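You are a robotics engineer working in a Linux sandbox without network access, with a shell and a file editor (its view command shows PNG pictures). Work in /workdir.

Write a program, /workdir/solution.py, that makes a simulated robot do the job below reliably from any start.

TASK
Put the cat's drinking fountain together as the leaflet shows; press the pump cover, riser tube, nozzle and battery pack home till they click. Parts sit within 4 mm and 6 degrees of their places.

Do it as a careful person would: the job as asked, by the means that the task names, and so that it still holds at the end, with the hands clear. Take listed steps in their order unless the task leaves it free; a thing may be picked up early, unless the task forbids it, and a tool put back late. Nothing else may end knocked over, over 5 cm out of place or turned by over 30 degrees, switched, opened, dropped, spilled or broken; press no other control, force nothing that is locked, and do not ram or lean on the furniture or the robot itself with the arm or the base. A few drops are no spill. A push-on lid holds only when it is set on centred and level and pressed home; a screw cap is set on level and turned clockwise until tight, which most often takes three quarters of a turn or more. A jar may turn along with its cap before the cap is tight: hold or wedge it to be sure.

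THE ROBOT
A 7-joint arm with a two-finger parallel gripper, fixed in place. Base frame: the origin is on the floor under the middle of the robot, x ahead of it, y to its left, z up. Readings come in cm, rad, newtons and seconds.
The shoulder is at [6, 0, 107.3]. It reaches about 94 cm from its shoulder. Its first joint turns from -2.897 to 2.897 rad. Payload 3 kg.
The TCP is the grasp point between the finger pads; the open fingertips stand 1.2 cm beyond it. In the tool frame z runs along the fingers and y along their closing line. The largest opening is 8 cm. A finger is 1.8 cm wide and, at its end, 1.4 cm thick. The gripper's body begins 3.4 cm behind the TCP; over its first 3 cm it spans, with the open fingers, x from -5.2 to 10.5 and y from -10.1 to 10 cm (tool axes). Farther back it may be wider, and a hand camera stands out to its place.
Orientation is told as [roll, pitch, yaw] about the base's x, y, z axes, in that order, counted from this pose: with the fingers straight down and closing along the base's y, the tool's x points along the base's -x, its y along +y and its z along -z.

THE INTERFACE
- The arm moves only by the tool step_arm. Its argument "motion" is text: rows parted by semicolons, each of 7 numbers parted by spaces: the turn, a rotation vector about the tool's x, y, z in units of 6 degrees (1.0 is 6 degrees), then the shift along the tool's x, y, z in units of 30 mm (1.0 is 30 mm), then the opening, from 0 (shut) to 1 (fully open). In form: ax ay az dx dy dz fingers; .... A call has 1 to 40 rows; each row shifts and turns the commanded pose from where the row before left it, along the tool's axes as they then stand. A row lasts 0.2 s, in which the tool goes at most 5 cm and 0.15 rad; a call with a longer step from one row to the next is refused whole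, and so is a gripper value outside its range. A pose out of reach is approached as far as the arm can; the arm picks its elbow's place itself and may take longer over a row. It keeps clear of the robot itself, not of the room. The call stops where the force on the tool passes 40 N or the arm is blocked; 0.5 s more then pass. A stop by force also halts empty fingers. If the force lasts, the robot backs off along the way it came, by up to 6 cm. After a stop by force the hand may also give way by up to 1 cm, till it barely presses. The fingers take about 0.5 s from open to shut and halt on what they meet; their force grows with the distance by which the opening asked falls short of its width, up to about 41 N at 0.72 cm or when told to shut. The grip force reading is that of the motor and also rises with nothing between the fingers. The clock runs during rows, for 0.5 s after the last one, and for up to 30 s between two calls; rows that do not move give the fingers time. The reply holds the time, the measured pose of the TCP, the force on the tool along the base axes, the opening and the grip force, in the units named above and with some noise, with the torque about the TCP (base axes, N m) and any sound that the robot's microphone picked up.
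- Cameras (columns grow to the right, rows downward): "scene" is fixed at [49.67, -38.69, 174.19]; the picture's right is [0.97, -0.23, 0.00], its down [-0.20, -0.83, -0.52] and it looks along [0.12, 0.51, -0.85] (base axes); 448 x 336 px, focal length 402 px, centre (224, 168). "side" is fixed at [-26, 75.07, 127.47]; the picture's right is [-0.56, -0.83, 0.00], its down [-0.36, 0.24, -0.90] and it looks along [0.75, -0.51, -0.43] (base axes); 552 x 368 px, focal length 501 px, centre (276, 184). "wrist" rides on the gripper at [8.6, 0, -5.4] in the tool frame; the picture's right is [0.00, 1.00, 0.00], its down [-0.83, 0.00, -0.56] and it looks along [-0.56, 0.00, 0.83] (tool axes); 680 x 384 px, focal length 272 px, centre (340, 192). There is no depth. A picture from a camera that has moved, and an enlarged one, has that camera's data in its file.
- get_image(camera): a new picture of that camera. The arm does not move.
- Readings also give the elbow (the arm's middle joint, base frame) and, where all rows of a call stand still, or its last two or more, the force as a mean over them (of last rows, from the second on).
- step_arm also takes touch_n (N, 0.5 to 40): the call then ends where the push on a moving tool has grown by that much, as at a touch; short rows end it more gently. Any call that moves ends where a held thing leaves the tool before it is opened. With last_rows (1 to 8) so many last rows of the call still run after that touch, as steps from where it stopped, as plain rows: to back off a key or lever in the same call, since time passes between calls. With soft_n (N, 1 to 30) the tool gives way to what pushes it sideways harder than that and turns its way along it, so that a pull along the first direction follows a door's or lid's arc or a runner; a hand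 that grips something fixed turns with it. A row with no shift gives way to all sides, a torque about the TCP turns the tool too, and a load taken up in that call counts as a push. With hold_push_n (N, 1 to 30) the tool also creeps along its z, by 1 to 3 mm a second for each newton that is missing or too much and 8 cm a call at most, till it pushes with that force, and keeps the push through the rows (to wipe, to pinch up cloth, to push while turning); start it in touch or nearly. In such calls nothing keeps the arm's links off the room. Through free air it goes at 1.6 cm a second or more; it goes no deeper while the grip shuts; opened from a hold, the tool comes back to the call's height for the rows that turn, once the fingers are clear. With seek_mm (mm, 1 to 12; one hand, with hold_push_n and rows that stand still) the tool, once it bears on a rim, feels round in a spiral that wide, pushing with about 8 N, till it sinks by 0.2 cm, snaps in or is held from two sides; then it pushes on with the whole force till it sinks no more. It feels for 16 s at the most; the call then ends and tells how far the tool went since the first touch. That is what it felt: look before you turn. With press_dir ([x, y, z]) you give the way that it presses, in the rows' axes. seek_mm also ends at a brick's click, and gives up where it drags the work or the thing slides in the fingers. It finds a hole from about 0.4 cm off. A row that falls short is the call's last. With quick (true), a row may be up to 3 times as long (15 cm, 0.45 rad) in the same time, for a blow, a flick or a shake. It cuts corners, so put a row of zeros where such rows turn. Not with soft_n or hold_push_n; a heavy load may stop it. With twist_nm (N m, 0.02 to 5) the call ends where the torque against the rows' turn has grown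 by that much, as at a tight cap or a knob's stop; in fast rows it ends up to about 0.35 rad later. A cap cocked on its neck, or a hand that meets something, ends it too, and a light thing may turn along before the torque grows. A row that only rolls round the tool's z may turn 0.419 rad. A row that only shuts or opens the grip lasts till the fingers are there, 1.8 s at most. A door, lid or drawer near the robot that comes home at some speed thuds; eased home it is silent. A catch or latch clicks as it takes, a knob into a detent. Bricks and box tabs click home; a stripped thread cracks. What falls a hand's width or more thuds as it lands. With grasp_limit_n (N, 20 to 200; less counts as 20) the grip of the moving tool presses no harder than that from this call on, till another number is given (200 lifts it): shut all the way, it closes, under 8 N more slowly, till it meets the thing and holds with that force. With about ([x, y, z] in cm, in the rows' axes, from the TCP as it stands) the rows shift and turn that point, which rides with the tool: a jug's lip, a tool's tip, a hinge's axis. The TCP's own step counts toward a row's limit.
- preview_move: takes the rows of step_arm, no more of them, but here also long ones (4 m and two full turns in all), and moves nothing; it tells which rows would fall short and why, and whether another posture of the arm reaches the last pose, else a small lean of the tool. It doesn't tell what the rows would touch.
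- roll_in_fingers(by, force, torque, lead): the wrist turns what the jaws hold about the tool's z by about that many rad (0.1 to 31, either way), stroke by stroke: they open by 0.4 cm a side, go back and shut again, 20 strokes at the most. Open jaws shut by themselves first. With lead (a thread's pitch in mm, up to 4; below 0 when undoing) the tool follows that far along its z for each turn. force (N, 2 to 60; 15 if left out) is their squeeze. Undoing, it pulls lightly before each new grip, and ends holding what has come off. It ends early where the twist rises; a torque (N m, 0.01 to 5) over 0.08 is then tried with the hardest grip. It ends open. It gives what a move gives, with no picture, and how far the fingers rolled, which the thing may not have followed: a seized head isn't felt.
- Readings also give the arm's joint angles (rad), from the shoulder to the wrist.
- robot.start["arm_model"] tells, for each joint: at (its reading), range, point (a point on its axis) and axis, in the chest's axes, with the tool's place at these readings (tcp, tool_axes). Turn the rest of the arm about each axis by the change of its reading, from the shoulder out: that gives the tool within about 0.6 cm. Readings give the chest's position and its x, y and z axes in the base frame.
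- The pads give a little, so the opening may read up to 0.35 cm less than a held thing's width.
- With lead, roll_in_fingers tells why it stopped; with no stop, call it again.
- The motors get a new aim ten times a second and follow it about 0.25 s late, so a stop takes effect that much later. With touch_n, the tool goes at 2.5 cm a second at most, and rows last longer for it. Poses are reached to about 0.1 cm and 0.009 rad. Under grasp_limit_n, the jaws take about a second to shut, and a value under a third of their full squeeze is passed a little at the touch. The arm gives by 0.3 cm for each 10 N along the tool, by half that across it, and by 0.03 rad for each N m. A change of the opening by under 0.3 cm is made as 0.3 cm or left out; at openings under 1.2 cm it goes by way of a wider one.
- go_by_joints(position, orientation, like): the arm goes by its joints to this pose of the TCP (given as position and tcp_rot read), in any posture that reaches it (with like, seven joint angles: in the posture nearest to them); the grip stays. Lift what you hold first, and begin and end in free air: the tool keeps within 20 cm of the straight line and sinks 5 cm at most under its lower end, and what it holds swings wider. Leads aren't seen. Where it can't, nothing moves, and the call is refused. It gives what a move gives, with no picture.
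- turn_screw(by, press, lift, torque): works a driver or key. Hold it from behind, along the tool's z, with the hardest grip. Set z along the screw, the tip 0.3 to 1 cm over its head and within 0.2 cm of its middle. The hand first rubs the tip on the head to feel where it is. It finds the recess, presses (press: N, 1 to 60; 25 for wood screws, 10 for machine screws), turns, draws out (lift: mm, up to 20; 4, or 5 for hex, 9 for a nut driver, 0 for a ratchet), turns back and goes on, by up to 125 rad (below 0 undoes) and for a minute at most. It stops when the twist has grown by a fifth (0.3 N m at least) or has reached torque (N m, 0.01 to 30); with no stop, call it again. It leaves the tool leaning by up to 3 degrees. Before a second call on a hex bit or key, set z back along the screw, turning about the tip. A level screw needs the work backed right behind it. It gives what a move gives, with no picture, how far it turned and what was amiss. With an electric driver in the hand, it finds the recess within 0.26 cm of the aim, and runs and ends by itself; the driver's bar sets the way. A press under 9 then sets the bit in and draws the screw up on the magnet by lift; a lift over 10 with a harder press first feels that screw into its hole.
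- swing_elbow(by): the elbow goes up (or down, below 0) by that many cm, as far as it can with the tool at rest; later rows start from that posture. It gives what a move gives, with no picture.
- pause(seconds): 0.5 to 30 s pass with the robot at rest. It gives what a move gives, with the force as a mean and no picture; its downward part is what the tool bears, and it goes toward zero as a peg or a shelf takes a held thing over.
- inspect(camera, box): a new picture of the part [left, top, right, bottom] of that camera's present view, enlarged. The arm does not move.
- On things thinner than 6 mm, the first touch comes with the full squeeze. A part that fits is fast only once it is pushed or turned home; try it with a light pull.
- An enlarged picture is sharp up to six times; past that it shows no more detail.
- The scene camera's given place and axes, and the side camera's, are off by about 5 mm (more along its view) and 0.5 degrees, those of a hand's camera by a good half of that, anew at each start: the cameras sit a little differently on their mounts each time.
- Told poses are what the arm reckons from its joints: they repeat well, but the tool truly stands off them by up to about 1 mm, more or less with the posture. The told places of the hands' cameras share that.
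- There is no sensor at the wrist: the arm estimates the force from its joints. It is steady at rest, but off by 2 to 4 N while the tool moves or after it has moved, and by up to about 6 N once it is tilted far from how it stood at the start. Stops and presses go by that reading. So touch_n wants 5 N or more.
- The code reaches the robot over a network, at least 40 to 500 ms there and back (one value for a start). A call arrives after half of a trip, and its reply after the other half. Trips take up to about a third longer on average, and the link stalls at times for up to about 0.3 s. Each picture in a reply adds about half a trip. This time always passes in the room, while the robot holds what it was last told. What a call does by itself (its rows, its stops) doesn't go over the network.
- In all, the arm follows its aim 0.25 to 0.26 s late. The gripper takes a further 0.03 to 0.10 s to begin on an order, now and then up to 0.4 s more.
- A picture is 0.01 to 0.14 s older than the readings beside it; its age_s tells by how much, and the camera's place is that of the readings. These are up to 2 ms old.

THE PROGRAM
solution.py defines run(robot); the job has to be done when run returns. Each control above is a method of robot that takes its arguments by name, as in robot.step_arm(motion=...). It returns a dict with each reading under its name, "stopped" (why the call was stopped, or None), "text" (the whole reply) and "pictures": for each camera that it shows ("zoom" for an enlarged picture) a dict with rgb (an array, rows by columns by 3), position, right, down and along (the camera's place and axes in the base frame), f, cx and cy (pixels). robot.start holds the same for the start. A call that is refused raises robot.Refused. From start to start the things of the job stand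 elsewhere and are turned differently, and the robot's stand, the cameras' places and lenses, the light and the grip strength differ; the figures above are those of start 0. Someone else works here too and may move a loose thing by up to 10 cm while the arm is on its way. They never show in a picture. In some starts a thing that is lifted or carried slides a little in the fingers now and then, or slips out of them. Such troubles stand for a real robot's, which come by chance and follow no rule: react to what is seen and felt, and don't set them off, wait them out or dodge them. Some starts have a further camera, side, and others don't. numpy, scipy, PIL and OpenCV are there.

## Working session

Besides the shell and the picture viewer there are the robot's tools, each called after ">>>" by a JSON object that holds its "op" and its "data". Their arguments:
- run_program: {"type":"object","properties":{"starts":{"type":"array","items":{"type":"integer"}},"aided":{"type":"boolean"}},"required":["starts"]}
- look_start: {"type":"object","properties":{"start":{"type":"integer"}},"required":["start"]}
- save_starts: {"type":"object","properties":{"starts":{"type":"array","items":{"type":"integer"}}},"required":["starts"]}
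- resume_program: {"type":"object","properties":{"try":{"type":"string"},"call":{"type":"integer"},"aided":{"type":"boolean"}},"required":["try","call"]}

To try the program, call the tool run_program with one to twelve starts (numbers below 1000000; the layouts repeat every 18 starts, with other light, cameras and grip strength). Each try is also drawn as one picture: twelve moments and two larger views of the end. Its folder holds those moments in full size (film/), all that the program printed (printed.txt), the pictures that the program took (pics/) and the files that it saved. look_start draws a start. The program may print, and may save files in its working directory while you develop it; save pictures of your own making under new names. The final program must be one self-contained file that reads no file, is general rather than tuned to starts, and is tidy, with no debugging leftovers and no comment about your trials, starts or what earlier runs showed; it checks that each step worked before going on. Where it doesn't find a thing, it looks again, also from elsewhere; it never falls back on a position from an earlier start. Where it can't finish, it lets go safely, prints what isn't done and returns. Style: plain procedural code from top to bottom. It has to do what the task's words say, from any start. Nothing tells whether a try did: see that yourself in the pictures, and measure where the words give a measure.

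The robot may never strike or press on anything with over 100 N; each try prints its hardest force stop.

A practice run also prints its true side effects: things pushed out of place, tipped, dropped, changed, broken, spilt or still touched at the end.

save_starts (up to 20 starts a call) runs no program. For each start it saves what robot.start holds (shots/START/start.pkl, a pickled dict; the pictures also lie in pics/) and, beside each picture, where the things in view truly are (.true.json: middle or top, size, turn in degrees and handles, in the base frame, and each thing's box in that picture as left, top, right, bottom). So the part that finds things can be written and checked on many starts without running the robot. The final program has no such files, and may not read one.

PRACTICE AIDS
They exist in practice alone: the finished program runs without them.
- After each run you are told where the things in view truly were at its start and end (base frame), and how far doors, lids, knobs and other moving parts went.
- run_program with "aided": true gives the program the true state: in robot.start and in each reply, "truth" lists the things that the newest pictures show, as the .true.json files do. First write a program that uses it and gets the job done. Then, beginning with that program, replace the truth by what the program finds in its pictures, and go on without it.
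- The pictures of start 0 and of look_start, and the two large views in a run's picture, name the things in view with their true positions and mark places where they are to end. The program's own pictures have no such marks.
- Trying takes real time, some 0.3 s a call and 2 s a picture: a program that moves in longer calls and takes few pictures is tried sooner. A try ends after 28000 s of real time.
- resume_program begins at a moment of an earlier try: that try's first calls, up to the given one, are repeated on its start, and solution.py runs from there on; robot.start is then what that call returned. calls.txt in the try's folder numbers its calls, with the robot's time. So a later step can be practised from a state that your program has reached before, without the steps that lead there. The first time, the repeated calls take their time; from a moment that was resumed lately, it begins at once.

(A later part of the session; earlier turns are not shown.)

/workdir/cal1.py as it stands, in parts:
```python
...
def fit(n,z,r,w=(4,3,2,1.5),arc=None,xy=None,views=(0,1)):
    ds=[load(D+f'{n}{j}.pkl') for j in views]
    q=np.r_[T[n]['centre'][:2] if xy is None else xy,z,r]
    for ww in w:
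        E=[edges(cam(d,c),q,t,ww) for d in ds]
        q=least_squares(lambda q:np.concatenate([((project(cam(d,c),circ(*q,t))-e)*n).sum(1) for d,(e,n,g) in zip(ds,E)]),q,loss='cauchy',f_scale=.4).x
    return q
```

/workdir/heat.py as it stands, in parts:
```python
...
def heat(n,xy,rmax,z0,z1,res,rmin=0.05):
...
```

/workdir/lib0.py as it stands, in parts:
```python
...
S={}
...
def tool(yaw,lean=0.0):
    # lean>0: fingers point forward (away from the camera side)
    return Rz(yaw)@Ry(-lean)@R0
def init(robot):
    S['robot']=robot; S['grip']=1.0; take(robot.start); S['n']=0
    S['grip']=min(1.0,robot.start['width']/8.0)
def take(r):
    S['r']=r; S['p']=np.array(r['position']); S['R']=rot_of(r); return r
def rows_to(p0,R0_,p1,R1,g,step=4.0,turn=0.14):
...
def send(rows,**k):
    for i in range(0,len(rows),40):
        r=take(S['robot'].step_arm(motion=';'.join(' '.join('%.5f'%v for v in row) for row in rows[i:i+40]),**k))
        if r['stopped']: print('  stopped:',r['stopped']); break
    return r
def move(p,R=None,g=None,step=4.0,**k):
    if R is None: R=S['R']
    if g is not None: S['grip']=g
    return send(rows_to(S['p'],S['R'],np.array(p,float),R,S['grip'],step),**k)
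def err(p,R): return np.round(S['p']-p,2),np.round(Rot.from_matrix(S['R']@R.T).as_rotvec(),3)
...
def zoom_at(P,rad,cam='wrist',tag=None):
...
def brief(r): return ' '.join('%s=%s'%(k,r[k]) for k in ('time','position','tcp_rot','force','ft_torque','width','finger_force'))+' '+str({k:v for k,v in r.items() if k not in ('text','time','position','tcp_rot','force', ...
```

View /workdir/tmp/a.png

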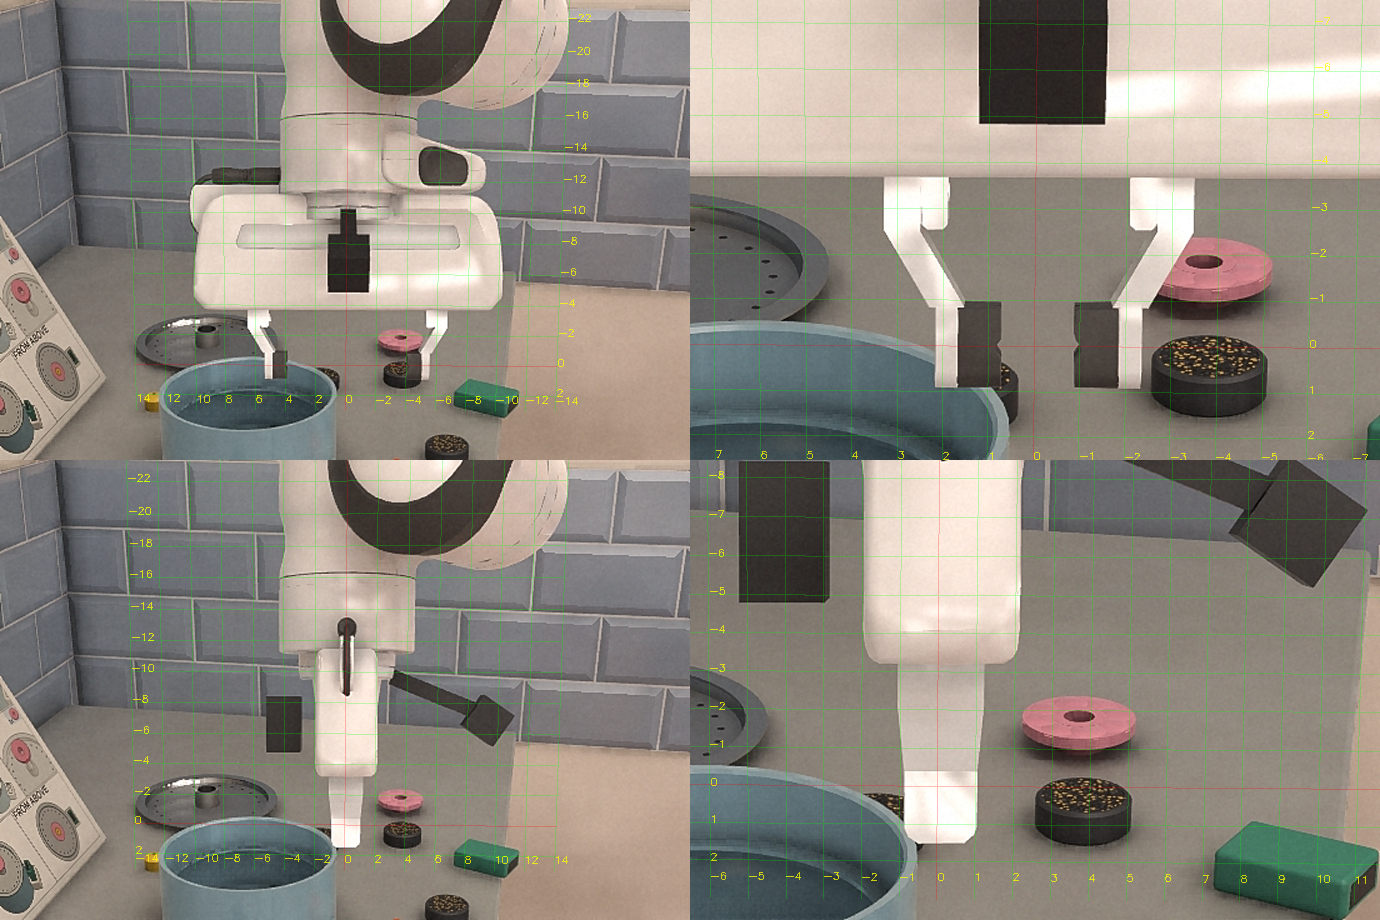

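View /workdir/tmp/b.png

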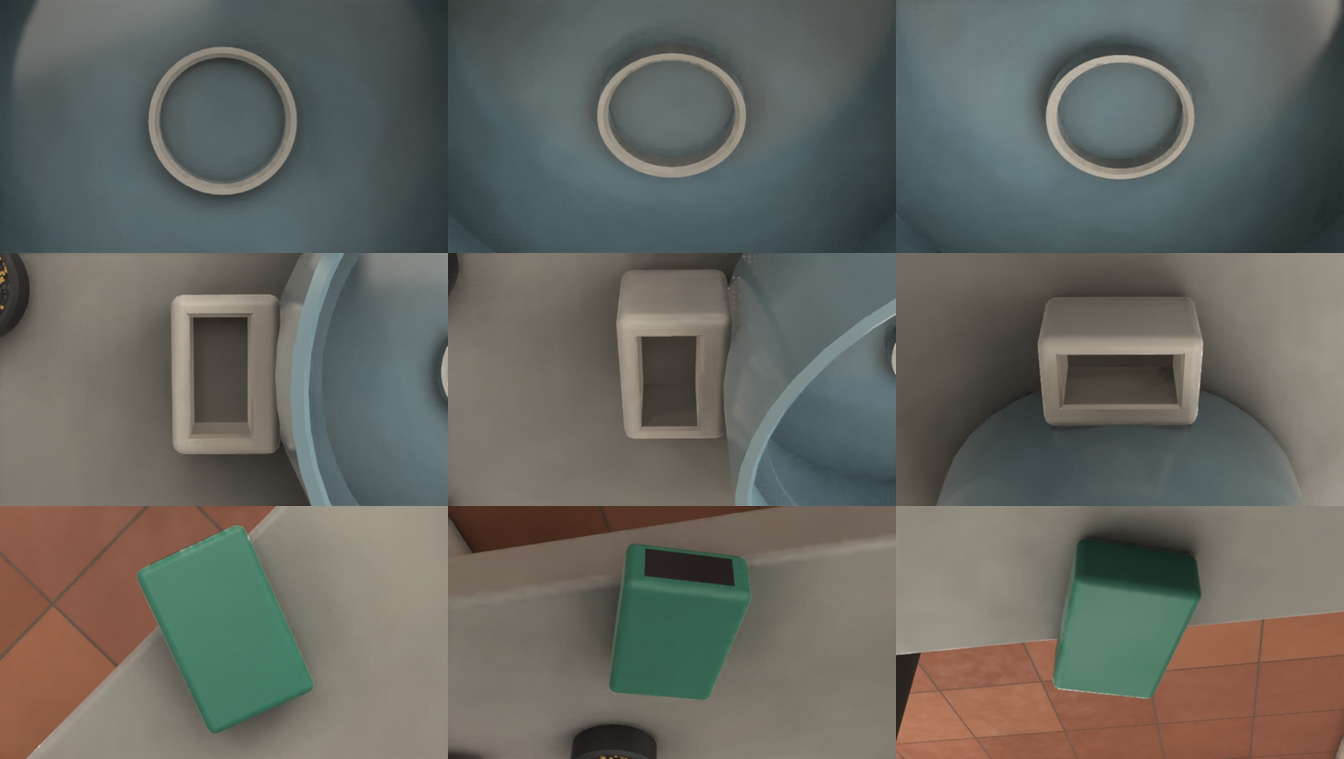

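```bash
cd /workdir; cat > exp3.py <<'EOF'
def run(robot):
    init(robot)
    P=np.array([52.,-8,90]);R=tool(-0.3)
    def show(t,r): print(t,r['time'],*err(P,R),r['force'])
    show('go',move(P,R))
    for i in range(2): show('pause',take(robot.pause(seconds=0.5)))
    for i in range(3): show('zero',send([[0,0,0,0,0,0,1]]))
    for i in range(4): show('corr',move(P,R))
    for i in range(6): show('x+.03',send([[0,0,0,-.01,0,0,1]]))
    for i in range(6): show('x-.03',send([[0,0,0,.01,0,0,1]]))
    for i in range(4): show('y+.05',send([[0,0,0,0,.05/3,0,1]]))
    for i in range(4): show('y-.05',send([[0,0,0,0,-.05/3,0,1]]))
    for i in range(3): show('z+.5',send([[0,0,0,0,0,.5/3,1]]))
    for i in range(3): show('z-.5',send([[0,0,0,0,0,-.5/3,1]]))
    show('corr',move(P,R))
    show('corr+still',send(rows_to(S['p'],S['R'],P,R,1)+[[0,0,0,0,0,0,1]]*4))
    for i in range(3):
        pic=robot.get_image(camera='wrist')['pictures']['wrist'];print(S['R'].T@(pic['position']-S['p']),S['R'].T@pic['along'],S['R'].T@pic['right'],S['r']['tcp_rot'])
        take(robot.pause(seconds=0.5))
    # table touch
    P=np.array([48.,-38,77]); move([48,-38,90],R,g=0.3);show('pre',move(P,R))
    r=move([48,-38,74.5],R,step=0.2,touch_n=5);print(r['text'])
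    show('pause',take(robot.pause(seconds=0.5)))
    show('zero',send([[0,0,0,0,0,0,.3]]))
    for i in range(4): show('z+.1',send([[0,0,0,0,0,.1/3,.3]]))
    show('zero',send([[0,0,0,0,0,0,.3]]))
    r=send([[0,0,0,0,0,0,.3]]*10,hold_push_n=15);print(brief(r))
    show('zero',send([[0,0,0,0,0,0,.3]]))
    move([48,-38,90],R)
    B=np.array([49.9,-22.6,0])
    P=B+[0,0,90];move(P,R,g=0.6);P=B+[0,0,80];show('pre',move(P,R))
    r=move(B+[0,0,77.5],R,step=0.1,touch_n=5);print(brief(r))
    show('pause',take(robot.pause(seconds=0.5)))
    move(B+[0,0,90],R)
EOF
cat lib0.py exp3.py > solution.py
```

```text
(no output)
```

>>> {"op": "run_program", "data": {"starts": [2]}}

```text
start 2: the program ran to its end; ended at 61 s after 62 calls; force stops 1, the hardest at 162 N; side effects: none; picture: runs/006_start2/film.png
truly, at the start (base frame, cm): cat fountain bowl middle [49.9, -24.4, 78.2], turned -90.0 degrees; fountain pump middle [47.3, 7.9, 75.3], turned -15.0 degrees; impeller middle [47.4, -0.9, 75.3], turned 99.0 degrees; foam sleeve middle [35.0, -10.6, 75.7], turned -13.0 degrees; filter basket middle [59.4, -2.1, 75.7], turned 90.0 degrees; carbon filter middle [34.0, -48.7, 74.8], turned 32.0 degrees; carbon filter middle [62.8, -44.9, 74.8], turned 43.0 degrees; carbon filter middle [33.0, -60.4, 74.8], turned -59.0 degrees; steel drinking dish middle [49.0, -51.1, 75.1], turned 179.0 degrees; flower spout middle [32.3, -37.3, 74.8], turned -167.0 degrees; pump cover middle [53.5, 14.8, 75.6], turned -23.0 degrees; riser tube middle [44.0, -7.5, 74.9], turned 125.0 degrees; nozzle middle [32.9, -26.6, 74.8], turned -174.0 degrees; battery pack middle [64.1, -61.0, 75.0], turned 157.0 degrees; small drying block middle [37.8, 0.5, 74.8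], turned -90.0 degrees
truly, at the end (base frame, cm): cat fountain bowl middle [49.9, -24.4, 78.2], turned -90.0 degrees; fountain pump middle [47.3, 7.9, 75.3], turned -15.0 degrees; impeller middle [47.4, -0.9, 75.3], turned 99.0 degrees; foam sleeve middle [35.0, -10.6, 75.7], turned -13.0 degrees; filter basket middle [59.4, -2.1, 75.7], turned 90.0 degrees; carbon filter middle [34.0, -48.7, 74.8], turned 32.0 degrees; carbon filter middle [62.8, -44.9, 74.8], turned 43.0 degrees; carbon filter middle [33.0, -60.4, 74.8], turned -59.0 degrees; steel drinking dish middle [49.0, -51.1, 75.1], turned 179.0 degrees; flower spout middle [32.3, -37.3, 74.8], turned -167.0 degrees; pump cover middle [53.5, 14.8, 75.6], turned -23.0 degrees; riser tube middle [44.0, -7.5, 74.9], turned 125.0 degrees; nozzle middle [32.9, -26.6, 74.8], turned -174.0 degrees; battery pack middle [64.1, -61.0, 75.0], turned 157.0 degrees; small drying block middle [37.8, 0.5, 74.8], turned -90.0 degrees; fountain leaflet middle [81.1, -34.0, 87.3], turned -90.0 degrees
nded pose is now the measured one
pre 41.0 [ 0.16 -0.07  1.93] [ 0.001 -0.003  0.   ] [-2.1, 0.7, 0.2]
  stopped: stopped in row 3: the force on the tool changed by as much as was asked; the commanded pose now lies on the row's line, as far along as the tool got
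time: 42.1
position: [48.2, -38.04, 78.92]
tcp_rot: [0.004, -0.002, -0.3]
force: [-2.5, 1.0, 1.8]
ft_torque: [-0.31, 0.04, -0.25]
width: 2.38
finger_force: 0.0
joint angles: [-0.621, 0.543, -0.105, 2.133, 0.127, 0.471, -0.525]
elbow: [24.52, -14.29, 130.11]
joints allow a turn about the tool's z of: [3.142, -3.84]
chest position: [-0.01, -0.01, 107.32]
chest axes: [[1.0, 0.0, 0.0], [0.0, 1.0, 0.0], [0.0, 0.0, 1.0]]
stops so far: 1, the hardest at 162 N
stopped in row 3: the force on the tool changed by as much as was asked; the commanded pose now lies on the row's line, as far along as the tool got
pause 43.3 [ 0.2  -0.05  1.93] [ 0.003 -0.003  0.   ] [-2.3, 1.0, 1.6]
zero 44.1 [ 0.2  -0.05  1.93] [ 0.003 -0.003  0.   ] [-2.3, 1.1, 1.6]
z+.1 44.9 [ 0.18 -0.11  1.91] [ 0.004 -0.005  0.002] [-2.8, 1.0, 2.9]
z+.1 45.7 [ 0.21 -0.11  1.86] [ 0.008 -0.007  0.001] [-2.8, 1.0, 4.4]
z+.1 46.5 [ 0.22 -0.1   1.83] [ 0.012 -0.007  0.002] [-3.4, 1.7, 7.2]
z+.1 47.3 [ 0.22 -0.1   1.83] [ 0.012 -0.007  0.002] [-3.1, 1.8, 6.9]
zero 48.1 [ 0.22 -0.1   1.83] [ 0.012 -0.007  0.002] [-3.1, 1.8, 6.8]
time=50.7 position=[48.21, -38.05, 78.76] tcp_rot=[0.026, -0.003, -0.297] force=[-2.5, 3.7, 13.7] ft_torque=[0.35, -0.04, -0.18] width=2.38 finger_force=0.1 {'stopped': None, 'mean force': [-3.89, 4.5, 14.31], 'stops so far': '1, the hardest at 162 N'}
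zero 51.6 [ 0.21 -0.05  1.77] [ 0.024 -0.011  0.003] [-2.8, 4.0, 14.9]
pre 55.7 [-0.05  0.04 -0.01] [ 0.009 -0.003  0.003] [-0.7, -0.2, 0.5]
  stopped: stopped in row 13: the force on the tool changed by as much as was asked; the commanded pose now lies on the row's line, as far along as the tool got
time=59.0 position=[49.97, -22.59, 78.97] tcp_rot=[0.0, 0.002, -0.295] force=[-1.2, -1.1, 2.4] ft_torque=[0.06, 0.04, -0.15] width=4.78 finger_force=0.0 {'stopped': "stopped in row 13: the force on the tool changed by as much as was asked; the commanded pose now lies on the row's line, as far along as the tool got", 'stops so far': '1, the hardest at 162 N', 'stopped in row 13': "the force on the tool changed by as much as was asked; the commanded pose now lies on the row's line, as far along as the tool got"}
pause 60.1 [ 0.    0.05 -1.04] [0.001 0.002 0.005] [-0.3, -0.8, 1.2]
```

```bash
cd /workdir; cat $(ls -d runs/* | tail -1)/printed.txt
```

```text
go 1.8 [-0.05  0.01 -0.09] [0.001 0.009 0.   ] [-2.5, -0.2, 0.5]
pause 2.9 [-0.06  0.   -0.04] [0.001 0.005 0.002] [-2.7, -0.3, 0.4]
pause 4.0 [-0.06  0.   -0.05] [0.001 0.005 0.002] [-2.7, -0.3, 0.5]
zero 4.8 [-0.06  0.   -0.05] [0.001 0.005 0.002] [-2.7, -0.3, 0.4]
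zero 5.7 [-0.06  0.   -0.05] [0.001 0.005 0.002] [-2.7, -0.4, 0.4]
zero 6.5 [-0.06  0.   -0.05] [0.001 0.005 0.002] [-2.6, -0.3, 0.4]
corr 7.3 [ 0.04 -0.04  0.07] [-0.001 -0.004  0.002] [-3.1, -0.6, -0.3]
corr 8.1 [ 0.03 -0.02 -0.05] [-0.001 -0.004  0.002] [-3.3, -0.7, 0.1]
corr 8.9 [-0.03  0.11  0.04] [ 0.002  0.006 -0.004] [-2.6, -0.1, 0.9]
corr 9.7 [ 0.01 -0.03 -0.05] [-0.001 -0.003 -0.004] [-2.6, 0.6, 1.4]
x+.03 10.5 [ 0.01 -0.02 -0.04] [-0.001 -0.003 -0.004] [-2.6, 0.6, 1.5]
x+.03 11.4 [ 0.01 -0.02 -0.04] [-0.001 -0.003 -0.004] [-2.6, 0.6, 1.5]
x+.03 12.2 [ 0.12 -0.05 -0.05] [-0.001 -0.003 -0.004] [-2.8, 0.7, 1.8]
x+.03 13.0 [ 0.13 -0.05 -0.04] [-0.001 -0.003 -0.004] [-2.7, 0.6, 1.7]
x+.03 13.8 [ 0.13 -0.05 -0.04] [-0.001 -0.003 -0.004] [-2.7, 0.7, 1.8]
x+.03 14.6 [ 0.21 -0.08 -0.06] [-0.001 -0.003 -0.004] [-2.8, 0.3, 1.1]
x-.03 15.4 [ 0.21 -0.08 -0.05] [-0.001 -0.003 -0.004] [-2.8, 0.3, 1.1]
x-.03 16.2 [ 0.12 -0.05 -0.06] [-0.001 -0.003 -0.004] [-2.0, -0.3, 0.7]
x-.03 17.0 [ 0.12 -0.05 -0.07] [-0.001 -0.003 -0.004] [-2.0, -0.2, 0.7]
x-.03 17.8 [ 0.12 -0.05 -0.07] [-0.001 -0.003 -0.004] [-1.9, -0.2, 0.8]
x-.03 18.6 [ 0.12 -0.05 -0.07] [-0.001 -0.003 -0.004] [-1.9, -0.2, 0.8]
x-.03 19.5 [ 0.02 -0.02 -0.04] [-0.001 -0.003 -0.004] [-0.9, -0.3, 0.0]
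y+.05 20.3 [ 0.01 -0.02 -0.05] [-0.001 -0.003 -0.004] [-0.9, -0.3, 0.1]
y+.05 21.1 [ 0.02 -0.02 -0.05] [-0.001 -0.003 -0.004] [-1.0, -0.3, 0.1]
y+.05 21.9 [ 0.05  0.08 -0.06] [-0.001 -0.003 -0.004] [-1.3, -0.6, 0.2]
y+.05 22.7 [ 0.05  0.07 -0.06] [-0.001 -0.003 -0.004] [-1.2, -0.6, 0.2]
y-.05 23.5 [ 0.05  0.07 -0.06] [-0.001 -0.003 -0.004] [-1.2, -0.6, 0.2]
y-.05 24.3 [ 0.05  0.07 -0.06] [-0.001 -0.003 -0.004] [-1.3, -0.5, 0.1]
y-.05 25.1 [ 0.01 -0.06 -0.05] [-0.001 -0.004 -0.006] [-1.0, 0.1, -0.2]
y-.05 25.9 [ 0.02 -0.05 -0.04] [-0.001 -0.003 -0.004] [-1.0, 0.2, -0.1]
z+.5 26.7 [ 0.03 -0.03 -0.52] [-0.001 -0.003 -0.004] [-2.2, -0.4, 0.8]
z+.5 27.6 [ 0.01 -0.03 -1.  ] [-0.001 -0.003 -0.004] [-2.1, -0.5, 1.9]
z+.5 28.4 [ 0.02 -0.01 -1.52] [-0.001 -0.003 -0.004] [-1.9, -0.4, 2.5]
z-.5 29.2 [-0.01 -0.05 -1.01] [-0.001 -0.003 -0.004] [-2.2, 0.3, 0.1]
z-.5 30.1 [-0.01 -0.05 -0.52] [-0.001 -0.003 -0.004] [-2.3, -0.6, -0.1]
z-.5 30.9 [-0.02 -0.05 -0.02] [-0.001 -0.003 -0.004] [-1.2, -1.0, 0.2]
corr 31.7 [-0.01 -0.06 -0.03] [-0.001 -0.003  0.005] [-1.3, -0.9, 0.1]
corr+still 33.3 [0.06 0.02 0.08] [ 0.001  0.005 -0.004] [-1.6, -1.3, 0.5]
[ 8.71478858  0.03087761 -5.41649394] [-5.63149100e-01 -5.93592623e-04  8.26394596e-01] [-2.65358641e-04  1.00003345e+00  4.98679446e-04] [0.0, 0.005, -0.304]
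[ 8.71483858  0.03087761 -5.42649382] [-5.63244514e-01 -5.63658705e-04  8.26394119e-01] [-2.65358641e-04  1.00003345e+00  4.98679446e-04] [0.0, 0.005, -0.304]
[ 8.71483858  0.03087761 -5.42649382] [-5.63149100e-01 -5.93592623e-04  8.26394596e-01] [-2.65358641e-04  1.00003345e+00  4.98679446e-04] [0.0, 0.005, -0.304]
  stopped: stopped in row 4: the force on the tool passed its limit at 162 N (the readings are from after the stop); the commanded pose is now the measured one
pre 41.0 [ 0.16 -0.07  1.93] [ 0.001 -0.003  0.   ] [-2.1, 0.7, 0.2]
  stopped: stopped in row 3: the force on the tool changed by as much as was asked; the commanded pose now lies on the row's line, as far along as the tool got
time: 42.1
position: [48.2, -38.04, 78.92]
tcp_rot: [0.004, -0.002, -0.3]
force: [-2.5, 1.0, 1.8]
ft_torque: [-0.31, 0.04, -0.25]
width: 2.38
finger_force: 0.0
joint angles: [-0.621, 0.543, -0.105, 2.133, 0.127, 0.471, -0.525]
elbow: [24.52, -14.29, 130.11]
joints allow a turn about the tool's z of: [3.142, -3.84]
chest position: [-0.01, -0.01, 107.32]
chest axes: [[1.0, 0.0, 0.0], [0.0, 1.0, 0.0], [0.0, 0.0, 1.0]]
stops so far: 1, the hardest at 162 N
stopped in row 3: the force on the tool changed by as much as was asked; the commanded pose now lies on the row's line, as far along as the tool got
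pause 43.3 [ 0.2  -0.05  1.93] [ 0.003 -0.003  0.   ] [-2.3, 1.0, 1.6]
zero 44.1 [ 0.2  -0.05  1.93] [ 0.003 -0.003  0.   ] [-2.3, 1.1, 1.6]
z+.1 44.9 [ 0.18 -0.11  1.91] [ 0.004 -0.005  0.002] [-2.8, 1.0, 2.9]
z+.1 45.7 [ 0.21 -0.11  1.86] [ 0.008 -0.007  0.001] [-2.8, 1.0, 4.4]
z+.1 46.5 [ 0.22 -0.1   1.83] [ 0.012 -0.007  0.002] [-3.4, 1.7, 7.2]
z+.1 47.3 [ 0.22 -0.1   1.83] [ 0.012 -0.007  0.002] [-3.1, 1.8, 6.9]
zero 48.1 [ 0.22 -0.1   1.83] [ 0.012 -0.007  0.002] [-3.1, 1.8, 6.8]
time=50.7 position=[48.21, -38.05, 78.76] tcp_rot=[0.026, -0.003, -0.297] force=[-2.5, 3.7, 13.7] ft_torque=[0.35, -0.04, -0.18] width=2.38 finger_force=0.1 {'stopped': None, 'mean force': [-3.89, 4.5, 14.31], 'stops so far': '1, the hardest at 162 N'}
zero 51.6 [ 0.21 -0.05  1.77] [ 0.024 -0.011  0.003] [-2.8, 4.0, 14.9]
pre 55.7 [-0.05  0.04 -0.01] [ 0.009 -0.003  0.003] [-0.7, -0.2, 0.5]
  stopped: stopped in row 13: the force on the tool changed by as much as was asked; the commanded pose now lies on the row's line, as far along as the tool got
time=59.0 position=[49.97, -22.59, 78.97] tcp_rot=[0.0, 0.002, -0.295] force=[-1.2, -1.1, 2.4] ft_torque=[0.06, 0.04, -0.15] width=4.78 finger_force=0.0 {'stopped': "stopped in row 13: the force on the tool changed by as much as was asked; the commanded pose now lies on the row's line, as far along as the tool got", 'stops so far': '1, the hardest at 162 N', 'stopped in row 13': "the force on the tool changed by as much as was asked; the commanded pose now lies on the row's line, as far along as the tool got"}
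pause 60.1 [ 0.    0.05 -1.04] [0.001 0.002 0.005] [-0.3, -0.8, 1.2]
```

```bash
cd /workdir; cat > exp3.py <<'EOF'
def run(robot):
    init(robot)
    P=np.array([52.,-8,90]);R=tool(0)
    def show(t,r): print(t,r['time'],*err(P,R),r['force'])
    show('go',move(P,R))
    a=np.array([0,0,0,.5/3,.5/3,-.5/3,1]);b=-a;b[6]=1
    for i in range(7): show('x+.03',send([a,b+[0,0,0,-.01,.01,0,0]]))
    a=np.array([.4,.4,.4,0,0,0,1]);b=-a;b[6]=1
    for i in range(7): show('r+.002',send([a,b+[0.02,0.02,.02,0,0,0,0]]))
    for i in range(5): show('x.23',send([[0,0,0,.23/3,0,0,1]]))
    for i in range(5): show('x.57',send([[0,0,0,-.57/3,0,0,1]]))
    for i in range(5): show('r.013',send([[0,0,.013/.1047,0,0,0,1]]))
    for g in (.5,.49,.48,.47,.46,.45,.44,.3,.31,.32,.33,.34,.1,0.05,0): print(g,send([[0,0,0,0,0,0,g]])['width'],S['r']['finger_force'],S['r']['time'])
EOF
cat lib0.py exp3.py > solution.py
```

```text
(no output)
```

>>> {"op": "run_program", "data": {"starts": [2]}}

```text
start 2: the program ran to its end; ended at 43 s after 45 calls; force stops 0; side effects: none; picture: runs/007_start2/film.png
truly, at the start (base frame, cm): cat fountain bowl middle [49.9, -24.4, 78.2], turned -90.0 degrees; fountain pump middle [47.3, 7.9, 75.3], turned -15.0 degrees; impeller middle [47.4, -0.9, 75.3], turned 99.0 degrees; foam sleeve middle [35.0, -10.6, 75.7], turned -13.0 degrees; filter basket middle [59.4, -2.1, 75.7], turned 90.0 degrees; carbon filter middle [34.0, -48.7, 74.8], turned 32.0 degrees; carbon filter middle [62.8, -44.9, 74.8], turned 43.0 degrees; carbon filter middle [33.0, -60.4, 74.8], turned -59.0 degrees; steel drinking dish middle [49.0, -51.1, 75.1], turned 179.0 degrees; flower spout middle [32.3, -37.3, 74.8], turned -167.0 degrees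; pump cover middle [53.5, 14.8, 75.6], turned -23.0 degrees; riser tube middle [44.0, -7.5, 74.9], turned 125.0 degrees; nozzle middle [32.9, -26.6, 74.8], turned -174.0 degrees; battery pack middle [64.1, -61.0, 75.0], turned 157.0 degrees; small drying block middle [37.8, 0.5, 74.8], turned -90.0 degrees
truly, at the end (base frame, cm): cat fountain bowl middle [49.9, -24.4, 78.2], turned -90.0 degrees; fountain pump middle [47.3, 7.9, 75.3], turned -15.0 degrees; impeller middle [47.4, -0.9, 75.3], turned 99.0 degrees; foam sleeve middle [35.0, -10.6, 75.7], turned -13.0 degrees; filter basket middle [59.4, -2.1, 75.7], turned 90.0 degrees; carbon filter middle [34.0, -48.7, 74.8], turned 32.0 degrees; carbon filter middle [62.8, -44.9, 74.8], turned 43.0 degrees; carbon filter middle [33.0, -60.4, 74.8], turned -59.0 degrees; steel drinking dish middle [49.0, -51.1, 75.1], turned 179.0 degrees; flower spout middle [32.3, -37.3, 74.8], turned -167.0 degrees; pump cover middle [53.5, 14.8, 75.6], turned -23.0 degrees; riser tube middle [44.0, -7.5, 74.9], turned 125.0 degrees; nozzle middle [32.9, -26.6, 74.8], turned -174.0 degrees; battery pack middle [64.1, -61.0, 75.0], turned 157.0 degrees; small drying block middle [37.8, 0.5, 74.8], turned -90.0 degrees; fountain leaflet middle [81.1, -34.0, 87.3], turned -90.0 degrees
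go 1.8 [-0.03  0.04  0.03] [0.    0.003 0.   ] [-2.5, 0.2, 0.4]
x+.03 2.8 [ 0.   -0.06  0.  ] [ 0.     0.002 -0.002] [-2.0, 2.1, 0.8]
x+.03 3.8 [ 0.04  0.06 -0.05] [0.    0.002 0.   ] [-2.1, -0.3, 2.3]
x+.03 4.8 [0.06 0.05 0.03] [0.    0.002 0.   ] [-1.4, 0.6, 2.1]
x+.03 5.8 [ 0.11  0.07 -0.04] [0.    0.002 0.   ] [-1.5, 1.4, 2.1]
x+.03 6.8 [ 0.14  0.1  -0.02] [0.    0.002 0.   ] [-1.7, 1.2, 1.0]
x+.03 7.8 [0.16 0.12 0.01] [0. 0. 0.] [-0.6, 1.2, 0.2]
x+.03 8.8 [ 0.21  0.23 -0.06] [0.    0.001 0.   ] [-1.8, 1.0, 0.9]
r+.002 9.9 [ 0.22  0.18 -0.01] [-0.003  0.005 -0.003] [-1.8, 1.0, 0.3]
r+.002 10.9 [0.25 0.14 0.  ] [-0.003  0.005 -0.003] [-0.7, 0.3, 1.6]
r+.002 11.9 [ 0.26  0.17 -0.01] [-0.003  0.003 -0.009] [-0.6, -0.2, 1.7]
r+.002 12.9 [0.2  0.15 0.01] [-0.008  0.01  -0.007] [-0.2, 0.0, 2.1]
r+.002 13.9 [0.22 0.18 0.02] [-0.008  0.01  -0.009] [-0.7, -0.9, 0.6]
r+.002 15.0 [0.23 0.23 0.04] [-0.014  0.016 -0.012] [-0.9, -0.9, 0.0]
r+.002 16.0 [0.23 0.16 0.03] [-0.018  0.016 -0.014] [-0.2, -0.4, 0.7]
x.23 16.9 [0.02 0.23 0.01] [-0.019  0.017 -0.015] [0.8, -0.3, 0.2]
x.23 17.7 [-0.2   0.18  0.04] [-0.019  0.016 -0.015] [1.3, -0.4, 0.1]
x.23 18.5 [-0.47  0.14  0.02] [-0.019  0.016 -0.015] [1.9, -0.2, -0.4]
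x.23 19.3 [-0.65  0.22  0.02] [-0.019  0.016 -0.015] [1.2, -0.4, -0.2]
x.23 20.1 [-0.92  0.19  0.  ] [-0.017  0.018 -0.016] [-0.2, -0.4, -1.0]
x.57 20.9 [-0.32  0.14  0.  ] [-0.019  0.018 -0.016] [-1.3, -1.0, 0.1]
x.57 21.7 [ 0.2   0.16 -0.01] [-0.019  0.018 -0.016] [-2.1, -0.8, 0.8]
x.57 22.5 [0.76 0.14 0.  ] [-0.019  0.018 -0.016] [-3.2, -1.0, 0.8]
x.57 23.3 [1.36 0.17 0.  ] [-0.017  0.017 -0.016] [-3.4, -0.8, -0.6]
x.57 24.1 [1.93 0.17 0.  ] [-0.019  0.018 -0.015] [-3.8, -0.8, 0.0]
r.013 24.9 [ 1.92  0.19 -0.02] [-0.012  0.016 -0.03 ] [-3.2, -1.4, -0.1]
r.013 25.8 [ 1.92  0.18 -0.02] [-0.012  0.015 -0.038] [-2.9, -1.1, 0.0]
r.013 26.6 [ 1.92  0.18 -0.02] [-0.014  0.016 -0.054] [-2.4, -1.0, -0.3]
r.013 27.4 [ 1.91  0.17 -0.02] [-0.013  0.016 -0.068] [-2.3, -1.3, 0.1]
r.013 28.2 [ 1.92  0.18 -0.02] [-0.013  0.017 -0.076] [-2.4, -1.3, -0.5]
0.5 4.0 0.1 29.3
0.49 4.0 0.1 30.1
0.48 4.0 0.1 30.9
0.47 3.7 0.0 32.2
0.46 3.7 0.1 33.0
0.45 3.7 0.1 33.8
0.44 3.7 0.0 34.6
0.3 2.4 0.0 35.6
0.31 2.4 0.1 36.4
0.32 2.4 0.0 37.2
0.33 2.7 0.0 38.5
0.34 2.7 0.1 39.3
0.1 0.8 0.1 40.3
0.05 0.39 0.0 41.6
0 0.0 20.6 43.0
```

```bash
cd /workdir; cat > heat2.py <<'EOF'
from heat import *
for n,z,r,rm,h in (('pump',76.65,1.7,2,2.9),('impeller',75.7,.9,1.5,2.9),('cover',76.3,2.0,2.3,3.6),('sleeve',77.45,2.8,3,3.7),('nozzle',75.3,1.1,1.5,2),('spout',75.55,.75,3,1.9),('filter',75.5,2.2,2.5,2)):
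    q=fit(n,z,r,w=(8,5,3,2));print(n,q.round(3));heat(n,q[:2],rm,73.95,74+h,.01)
EOF
python3 heat2.py | tail -7; python3 -c "
from PIL import Image
W=Image.new('RGB',(1500,1150));x=0;y=0;h=0
for n in 'pump impeller cover sleeve nozzle spout filter'.split():
    i=Image.open(f'tmp/h_{n}.png');i=i.resize((int(i.width*.75),int(i.height*.75)))
    if x+i.width>1500: x=0;y+=h+10;h=0
    W.paste(i,(x,y));x+=i.width+10;h=max(h,i.height)
W.crop((0,0,1500,y+h)).save('tmp/a.png')"
```

```text
pump [47.288  7.896 76.647  1.698]
impeller [47.311 -0.861 75.83   0.907]
cover [53.436 14.804 76.127  1.967]
sleeve [ 34.997 -10.586  77.458   2.8  ]
nozzle [ 32.803 -26.528  75.247   1.104]
spout [ 32.261 -37.256  75.536   0.763]
filter [ 33.884 -48.623  75.518   2.191]
```

View /workdir/tmp/a.png

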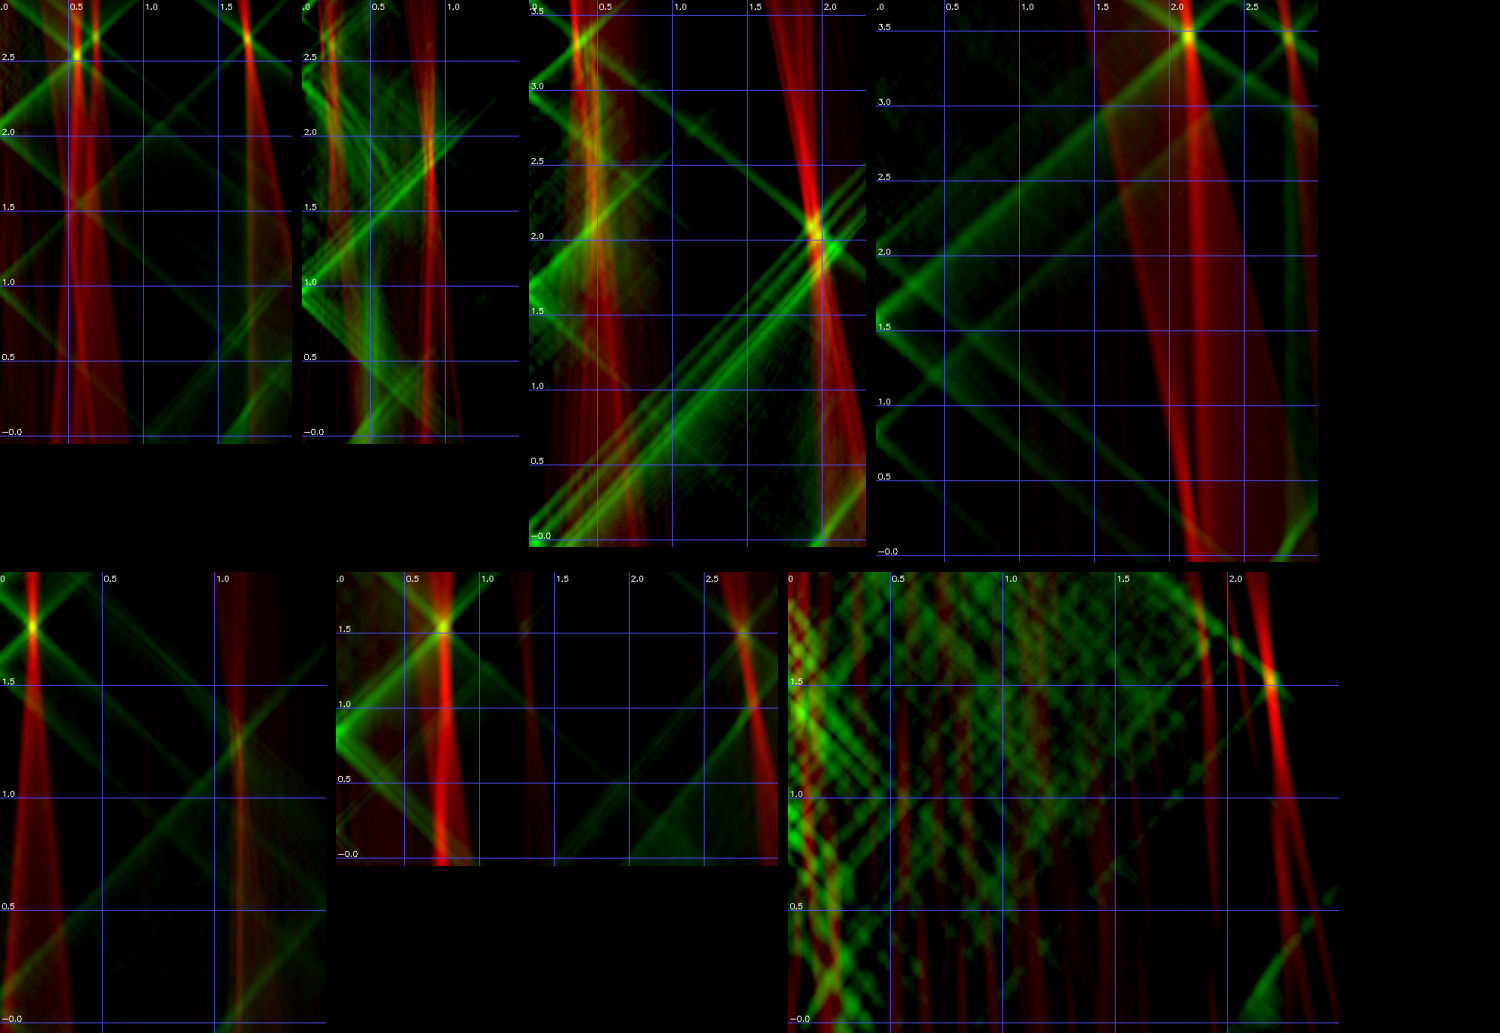

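```bash
cd /workdir; cat > lib1.py <<'EOF'
def sync(): S['cp']=S['p'].copy();S['cR']=S['R'].copy()
def go(p,R=None,g=None,step=4.0,**k):
    if 'cp' not in S: sync()
    if R is None: R=S['cR']
    if g is not None: S['grip']=g
    p=np.array(p,float)
    r=send(rows_to(S['cp'],S['cR'],p,R,S['grip'],step),**k)
    S['cp']=p;S['cR']=R
    if r['stopped'] or 'hold_push_n' in k: sync()
    return r
def grip(w,**k):
    S['grip']=w/8; return send([[0,0,0,0,0,0,S['grip']]],**k)
def still(n,**k):
    r=send([[0,0,0,0,0,0,S['grip']]]*n,**k)
    if k: sync()
    return r
def up(z=90): return go([S['cp'][0],S['cp'][1],z])
def say(t): print(t,brief(S['r']))
def side(P,rad=3,cam='scene'): return zoom_at(np.array(P,float),rad,cam)
def pick(xy,tip,yaw,w,tag,force=200):
    R=tool(yaw);go([*xy,92],R,g=min(1,(w+1.6)/8));go([*xy,81]);go([*xy,tip+1.2],step=.5,touch_n=8);say('at '+tag)
    grip(0,grasp_limit_n=force);say('shut');go([*xy,tip+3],step=.5);up(90);say('lifted');zoom_at(S['p']-[0,0,1.5],3.5,tag=tag+'_held')
B=[49.89,-22.62]
EOF
cat > exp4.py <<'EOF'
def run(robot):
    init(robot);sync()
    pick([47.29,7.9],76.1,0,3.4,'pump')
    R=tool(-0.4);go([*B,90],R);go([*B,82]);zoom_at(np.array([*B,77]),4,tag='pump_over')
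    go([*B,79.1],step=.2,touch_n=6);say('pump down');zoom_at(np.array([*B,77]),3,tag='pump_in')
    grip(4.6);say('open');up(84);zoom_at(np.array([*B,77]),3,tag='pump_done');up()
    pick([47.33,-0.87],75.9,0,1.8,'imp')
    go([*B,90],R);go([*B,83]);zoom_at(np.array([*B,79]),3,tag='imp_over')
    go([*B,79.1],step=.2,touch_n=6);say('imp down');zoom_at(np.array([*B,78]),3,tag='imp_in')
    grip(3.0);say('open');up(84);zoom_at(np.array([*B,78]),3,tag='imp_done');up()
    pick([53.45,14.8],75.2,0,4.0,'cover')
    go([*B,90],R);go([*B,83]);zoom_at(np.array([*B,79]),3.5,tag='cover_over')
    go([*B,79.1],step=.2,touch_n=6);say('cover down');zoom_at(np.array([*B,78]),3,tag='cover_in')
    for f in (10,15,20,25):
        still(10,hold_push_n=f);say('push %d'%f)
    grip(5.2);say('open');up(84);zoom_at(np.array([*B,78]),3,tag='cover_done');up()
    pick([35.0,-10.59],76.5,0.8,5.6,'sleeve',20)
    go([*B,90],R);go([*B,84.5]);zoom_at(np.array([*B,79]),4,tag='sleeve_over')
    go([*B,79.1],step=.2,touch_n=6);say('sleeve down');zoom_at(np.array([*B,78]),4,tag='sleeve_in')
    grip(7);say('open');up(85);zoom_at(np.array([*B,78]),4,tag='sleeve_done');up()
    print([x for x in S['r']['truth'] if np.hypot(x['centre'][0]-B[0],x['centre'][1]-B[1])<5])
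EOF
cat lib0.py lib1.py exp4.py > solution.py
```

```text
(no output)
```

>>> {"op": "run_program", "data": {"starts": [2], "aided": true}}

```text
start 2: the program ran to its end; ended at 93 s after 68 calls; force stops 1, the hardest at 105 N; side effects: none; picture: runs/008_start2/film.png
truly, at the start (base frame, cm): cat fountain bowl middle [49.9, -24.4, 78.2], turned -90.0 degrees; fountain pump middle [47.3, 7.9, 75.3], turned -15.0 degrees; impeller middle [47.4, -0.9, 75.3], turned 99.0 degrees; foam sleeve middle [35.0, -10.6, 75.7], turned -13.0 degrees; filter basket middle [59.4, -2.1, 75.7], turned 90.0 degrees; carbon filter middle [34.0, -48.7, 74.8], turned 32.0 degrees; carbon filter middle [62.8, -44.9, 74.8], turned 43.0 degrees; carbon filter middle [33.0, -60.4, 74.8], turned -59.0 degrees; steel drinking dish middle [49.0, -51.1, 75.1], turned 179.0 degrees; flower spout middle [32.3, -37.3, 74.8], turned -167.0 degrees; pump cover middle [53.5, 14.8, 75.6], turned -23.0 degrees; riser tube middle [44.0, -7.5, 74.9], turned 125.0 degrees; nozzle middle [32.9, -26.6, 74.8], turned -174.0 degrees; battery pack middle [64.1, -61.0, 75.0], turned 157.0 degrees; small drying block middle [37.8, 0.5, 74.8], turned -90.0 degrees
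truly, at the end (base frame, cm): cat fountain bowl middle [49.9, -24.4, 78.2], turned -90.0 degrees; fountain pump middle [50.0, -22.6, 76.3], turned -37.0 degrees; impeller middle [50.0, -22.6, 77.1], turned 84.0 degrees; foam sleeve middle [49.2, -24.2, 78.9], turned -70.0 degrees; filter basket middle [59.4, -2.1, 75.7], turned 90.0 degrees; carbon filter middle [34.0, -48.7, 74.8], turned 32.0 degrees; carbon filter middle [62.8, -44.9, 74.8], turned 43.0 degrees; carbon filter middle [33.0, -60.4, 74.8], turned -59.0 degrees; steel drinking dish middle [49.0, -51.1, 75.1], turned 179.0 degrees; flower spout middle [32.3, -37.3, 74.8], turned -167.0 degrees; pump cover middle [50.0, -22.6, 78.4], turned -45.0 degrees; riser tube middle [44.0, -7.5, 74.9], turned 125.0 degrees; nozzle middle [32.9, -26.6, 74.8], turned -174.0 degrees; battery pack middle [64.1, -61.0, 75.0], turned 157.0 degrees; small drying block middle [37.8, 0.5, 74.8], turned -90.0 degrees; fountain leaflet middle [81.1, -34.0, 87.3], turned -90.0 degrees
ce=[-0.6, -1.2, 3.9] ft_torque=[0.45, 0.02, -0.35] width=5.17 finger_force=0.1 {'stopped': None, 'mean force': [-1.06, -0.91, 4.55], 'stops so far': '1, the hardest at 105 N'}
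at sleeve time=77.9 position=[35.0, -10.59, 77.56] tcp_rot=[0.0, 0.004, 0.801] force=[-1.8, 1.0, 0.5] ft_torque=[0.08, 0.03, -0.02] width=7.17 finger_force=0.0 {'stopped': None, 'stops so far': '1, the hardest at 105 N'}
shut time=80.3 position=[34.95, -10.58, 77.59] tcp_rot=[0.0, 0.004, 0.801] force=[-1.3, 0.9, 0.3] ft_torque=[0.05, 0.09, -0.11] width=3.86 finger_force=13.4 {'stopped': None, 'mean force': [-1.48, 0.94, 0.61], 'stops so far': '1, the hardest at 105 N'}
lifted time=83.0 position=[34.91, -10.57, 89.9] tcp_rot=[-0.002, 0.002, 0.801] force=[0.3, -0.9, -0.5] ft_torque=[0.15, 0.17, -0.22] width=3.52 finger_force=17.5 {'stopped': None, 'stops so far': '1, the hardest at 105 N'}
  stopped: stopped in row 13: the force on the tool changed by as much as was asked; the commanded pose now lies on the row's line, as far along as the tool got
sleeve down time=89.9 position=[49.91, -22.58, 82.51] tcp_rot=[-0.005, 0.002, -0.394] force=[-0.7, -1.5, 2.8] ft_torque=[0.1, -0.01, -0.15] width=3.51 finger_force=17.5 {'stopped': "stopped in row 13: the force on the tool changed by as much as was asked; the commanded pose now lies on the row's line, as far along as the tool got", 'stops so far': '1, the hardest at 105 N', 'stopped in row 13': "the force on the tool changed by as much as was asked; the commanded pose now lies on the row's line, as far along as the tool got"}
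open time=91.1 position=[49.9, -22.58, 82.51] tcp_rot=[-0.003, 0.002, -0.394] force=[-0.6, -1.6, 1.2] ft_torque=[0.11, 0.01, -0.15] width=7.01 finger_force=0.1 {'stopped': None, 'mean force': [-0.66, -1.64, 1.25], 'stops so far': '1, the hardest at 105 N'}
[{'name': 'cat fountain bowl', 'centre': [49.9, -24.4, 78.2], 'size': [20.6, 17.0, 8.4], 'yaw': -90.0, 'tilt': 0, 'foot_top_z': [74.0, 82.4]}, {'name': 'fountain pump', 'centre': [50.0, -22.6, 76.3], 'size': [3.4, 3.4, 2.6], 'yaw': -37.0, 'tilt': 0, 'foot_top_z': [75.0, 77.6]}, {'name': 'impeller', 'centre': [50.0, -22.6, 77.1], 'size': [1.8, 1.8, 2.6], 'yaw': 84.0, 'tilt': 0, 'foot_top_z': [75.8, 78.4]}, {'name': 'foam sleeve', 'centre': [49.2, -24.2, 78.9], 'size': [5.6, 5.6, 3.4], 'yaw': -70.0, 'tilt': 55, 'foot_top_z': [74.8, 83.1]}, {'name': 'pump cover', 'centre': [50.0, -22.6, 78.4], 'size': [4.0, 4.0, 3.3], 'yaw': -45.0, 'tilt': 0, 'foot_top_z': [76.8, 80.1]}]
```

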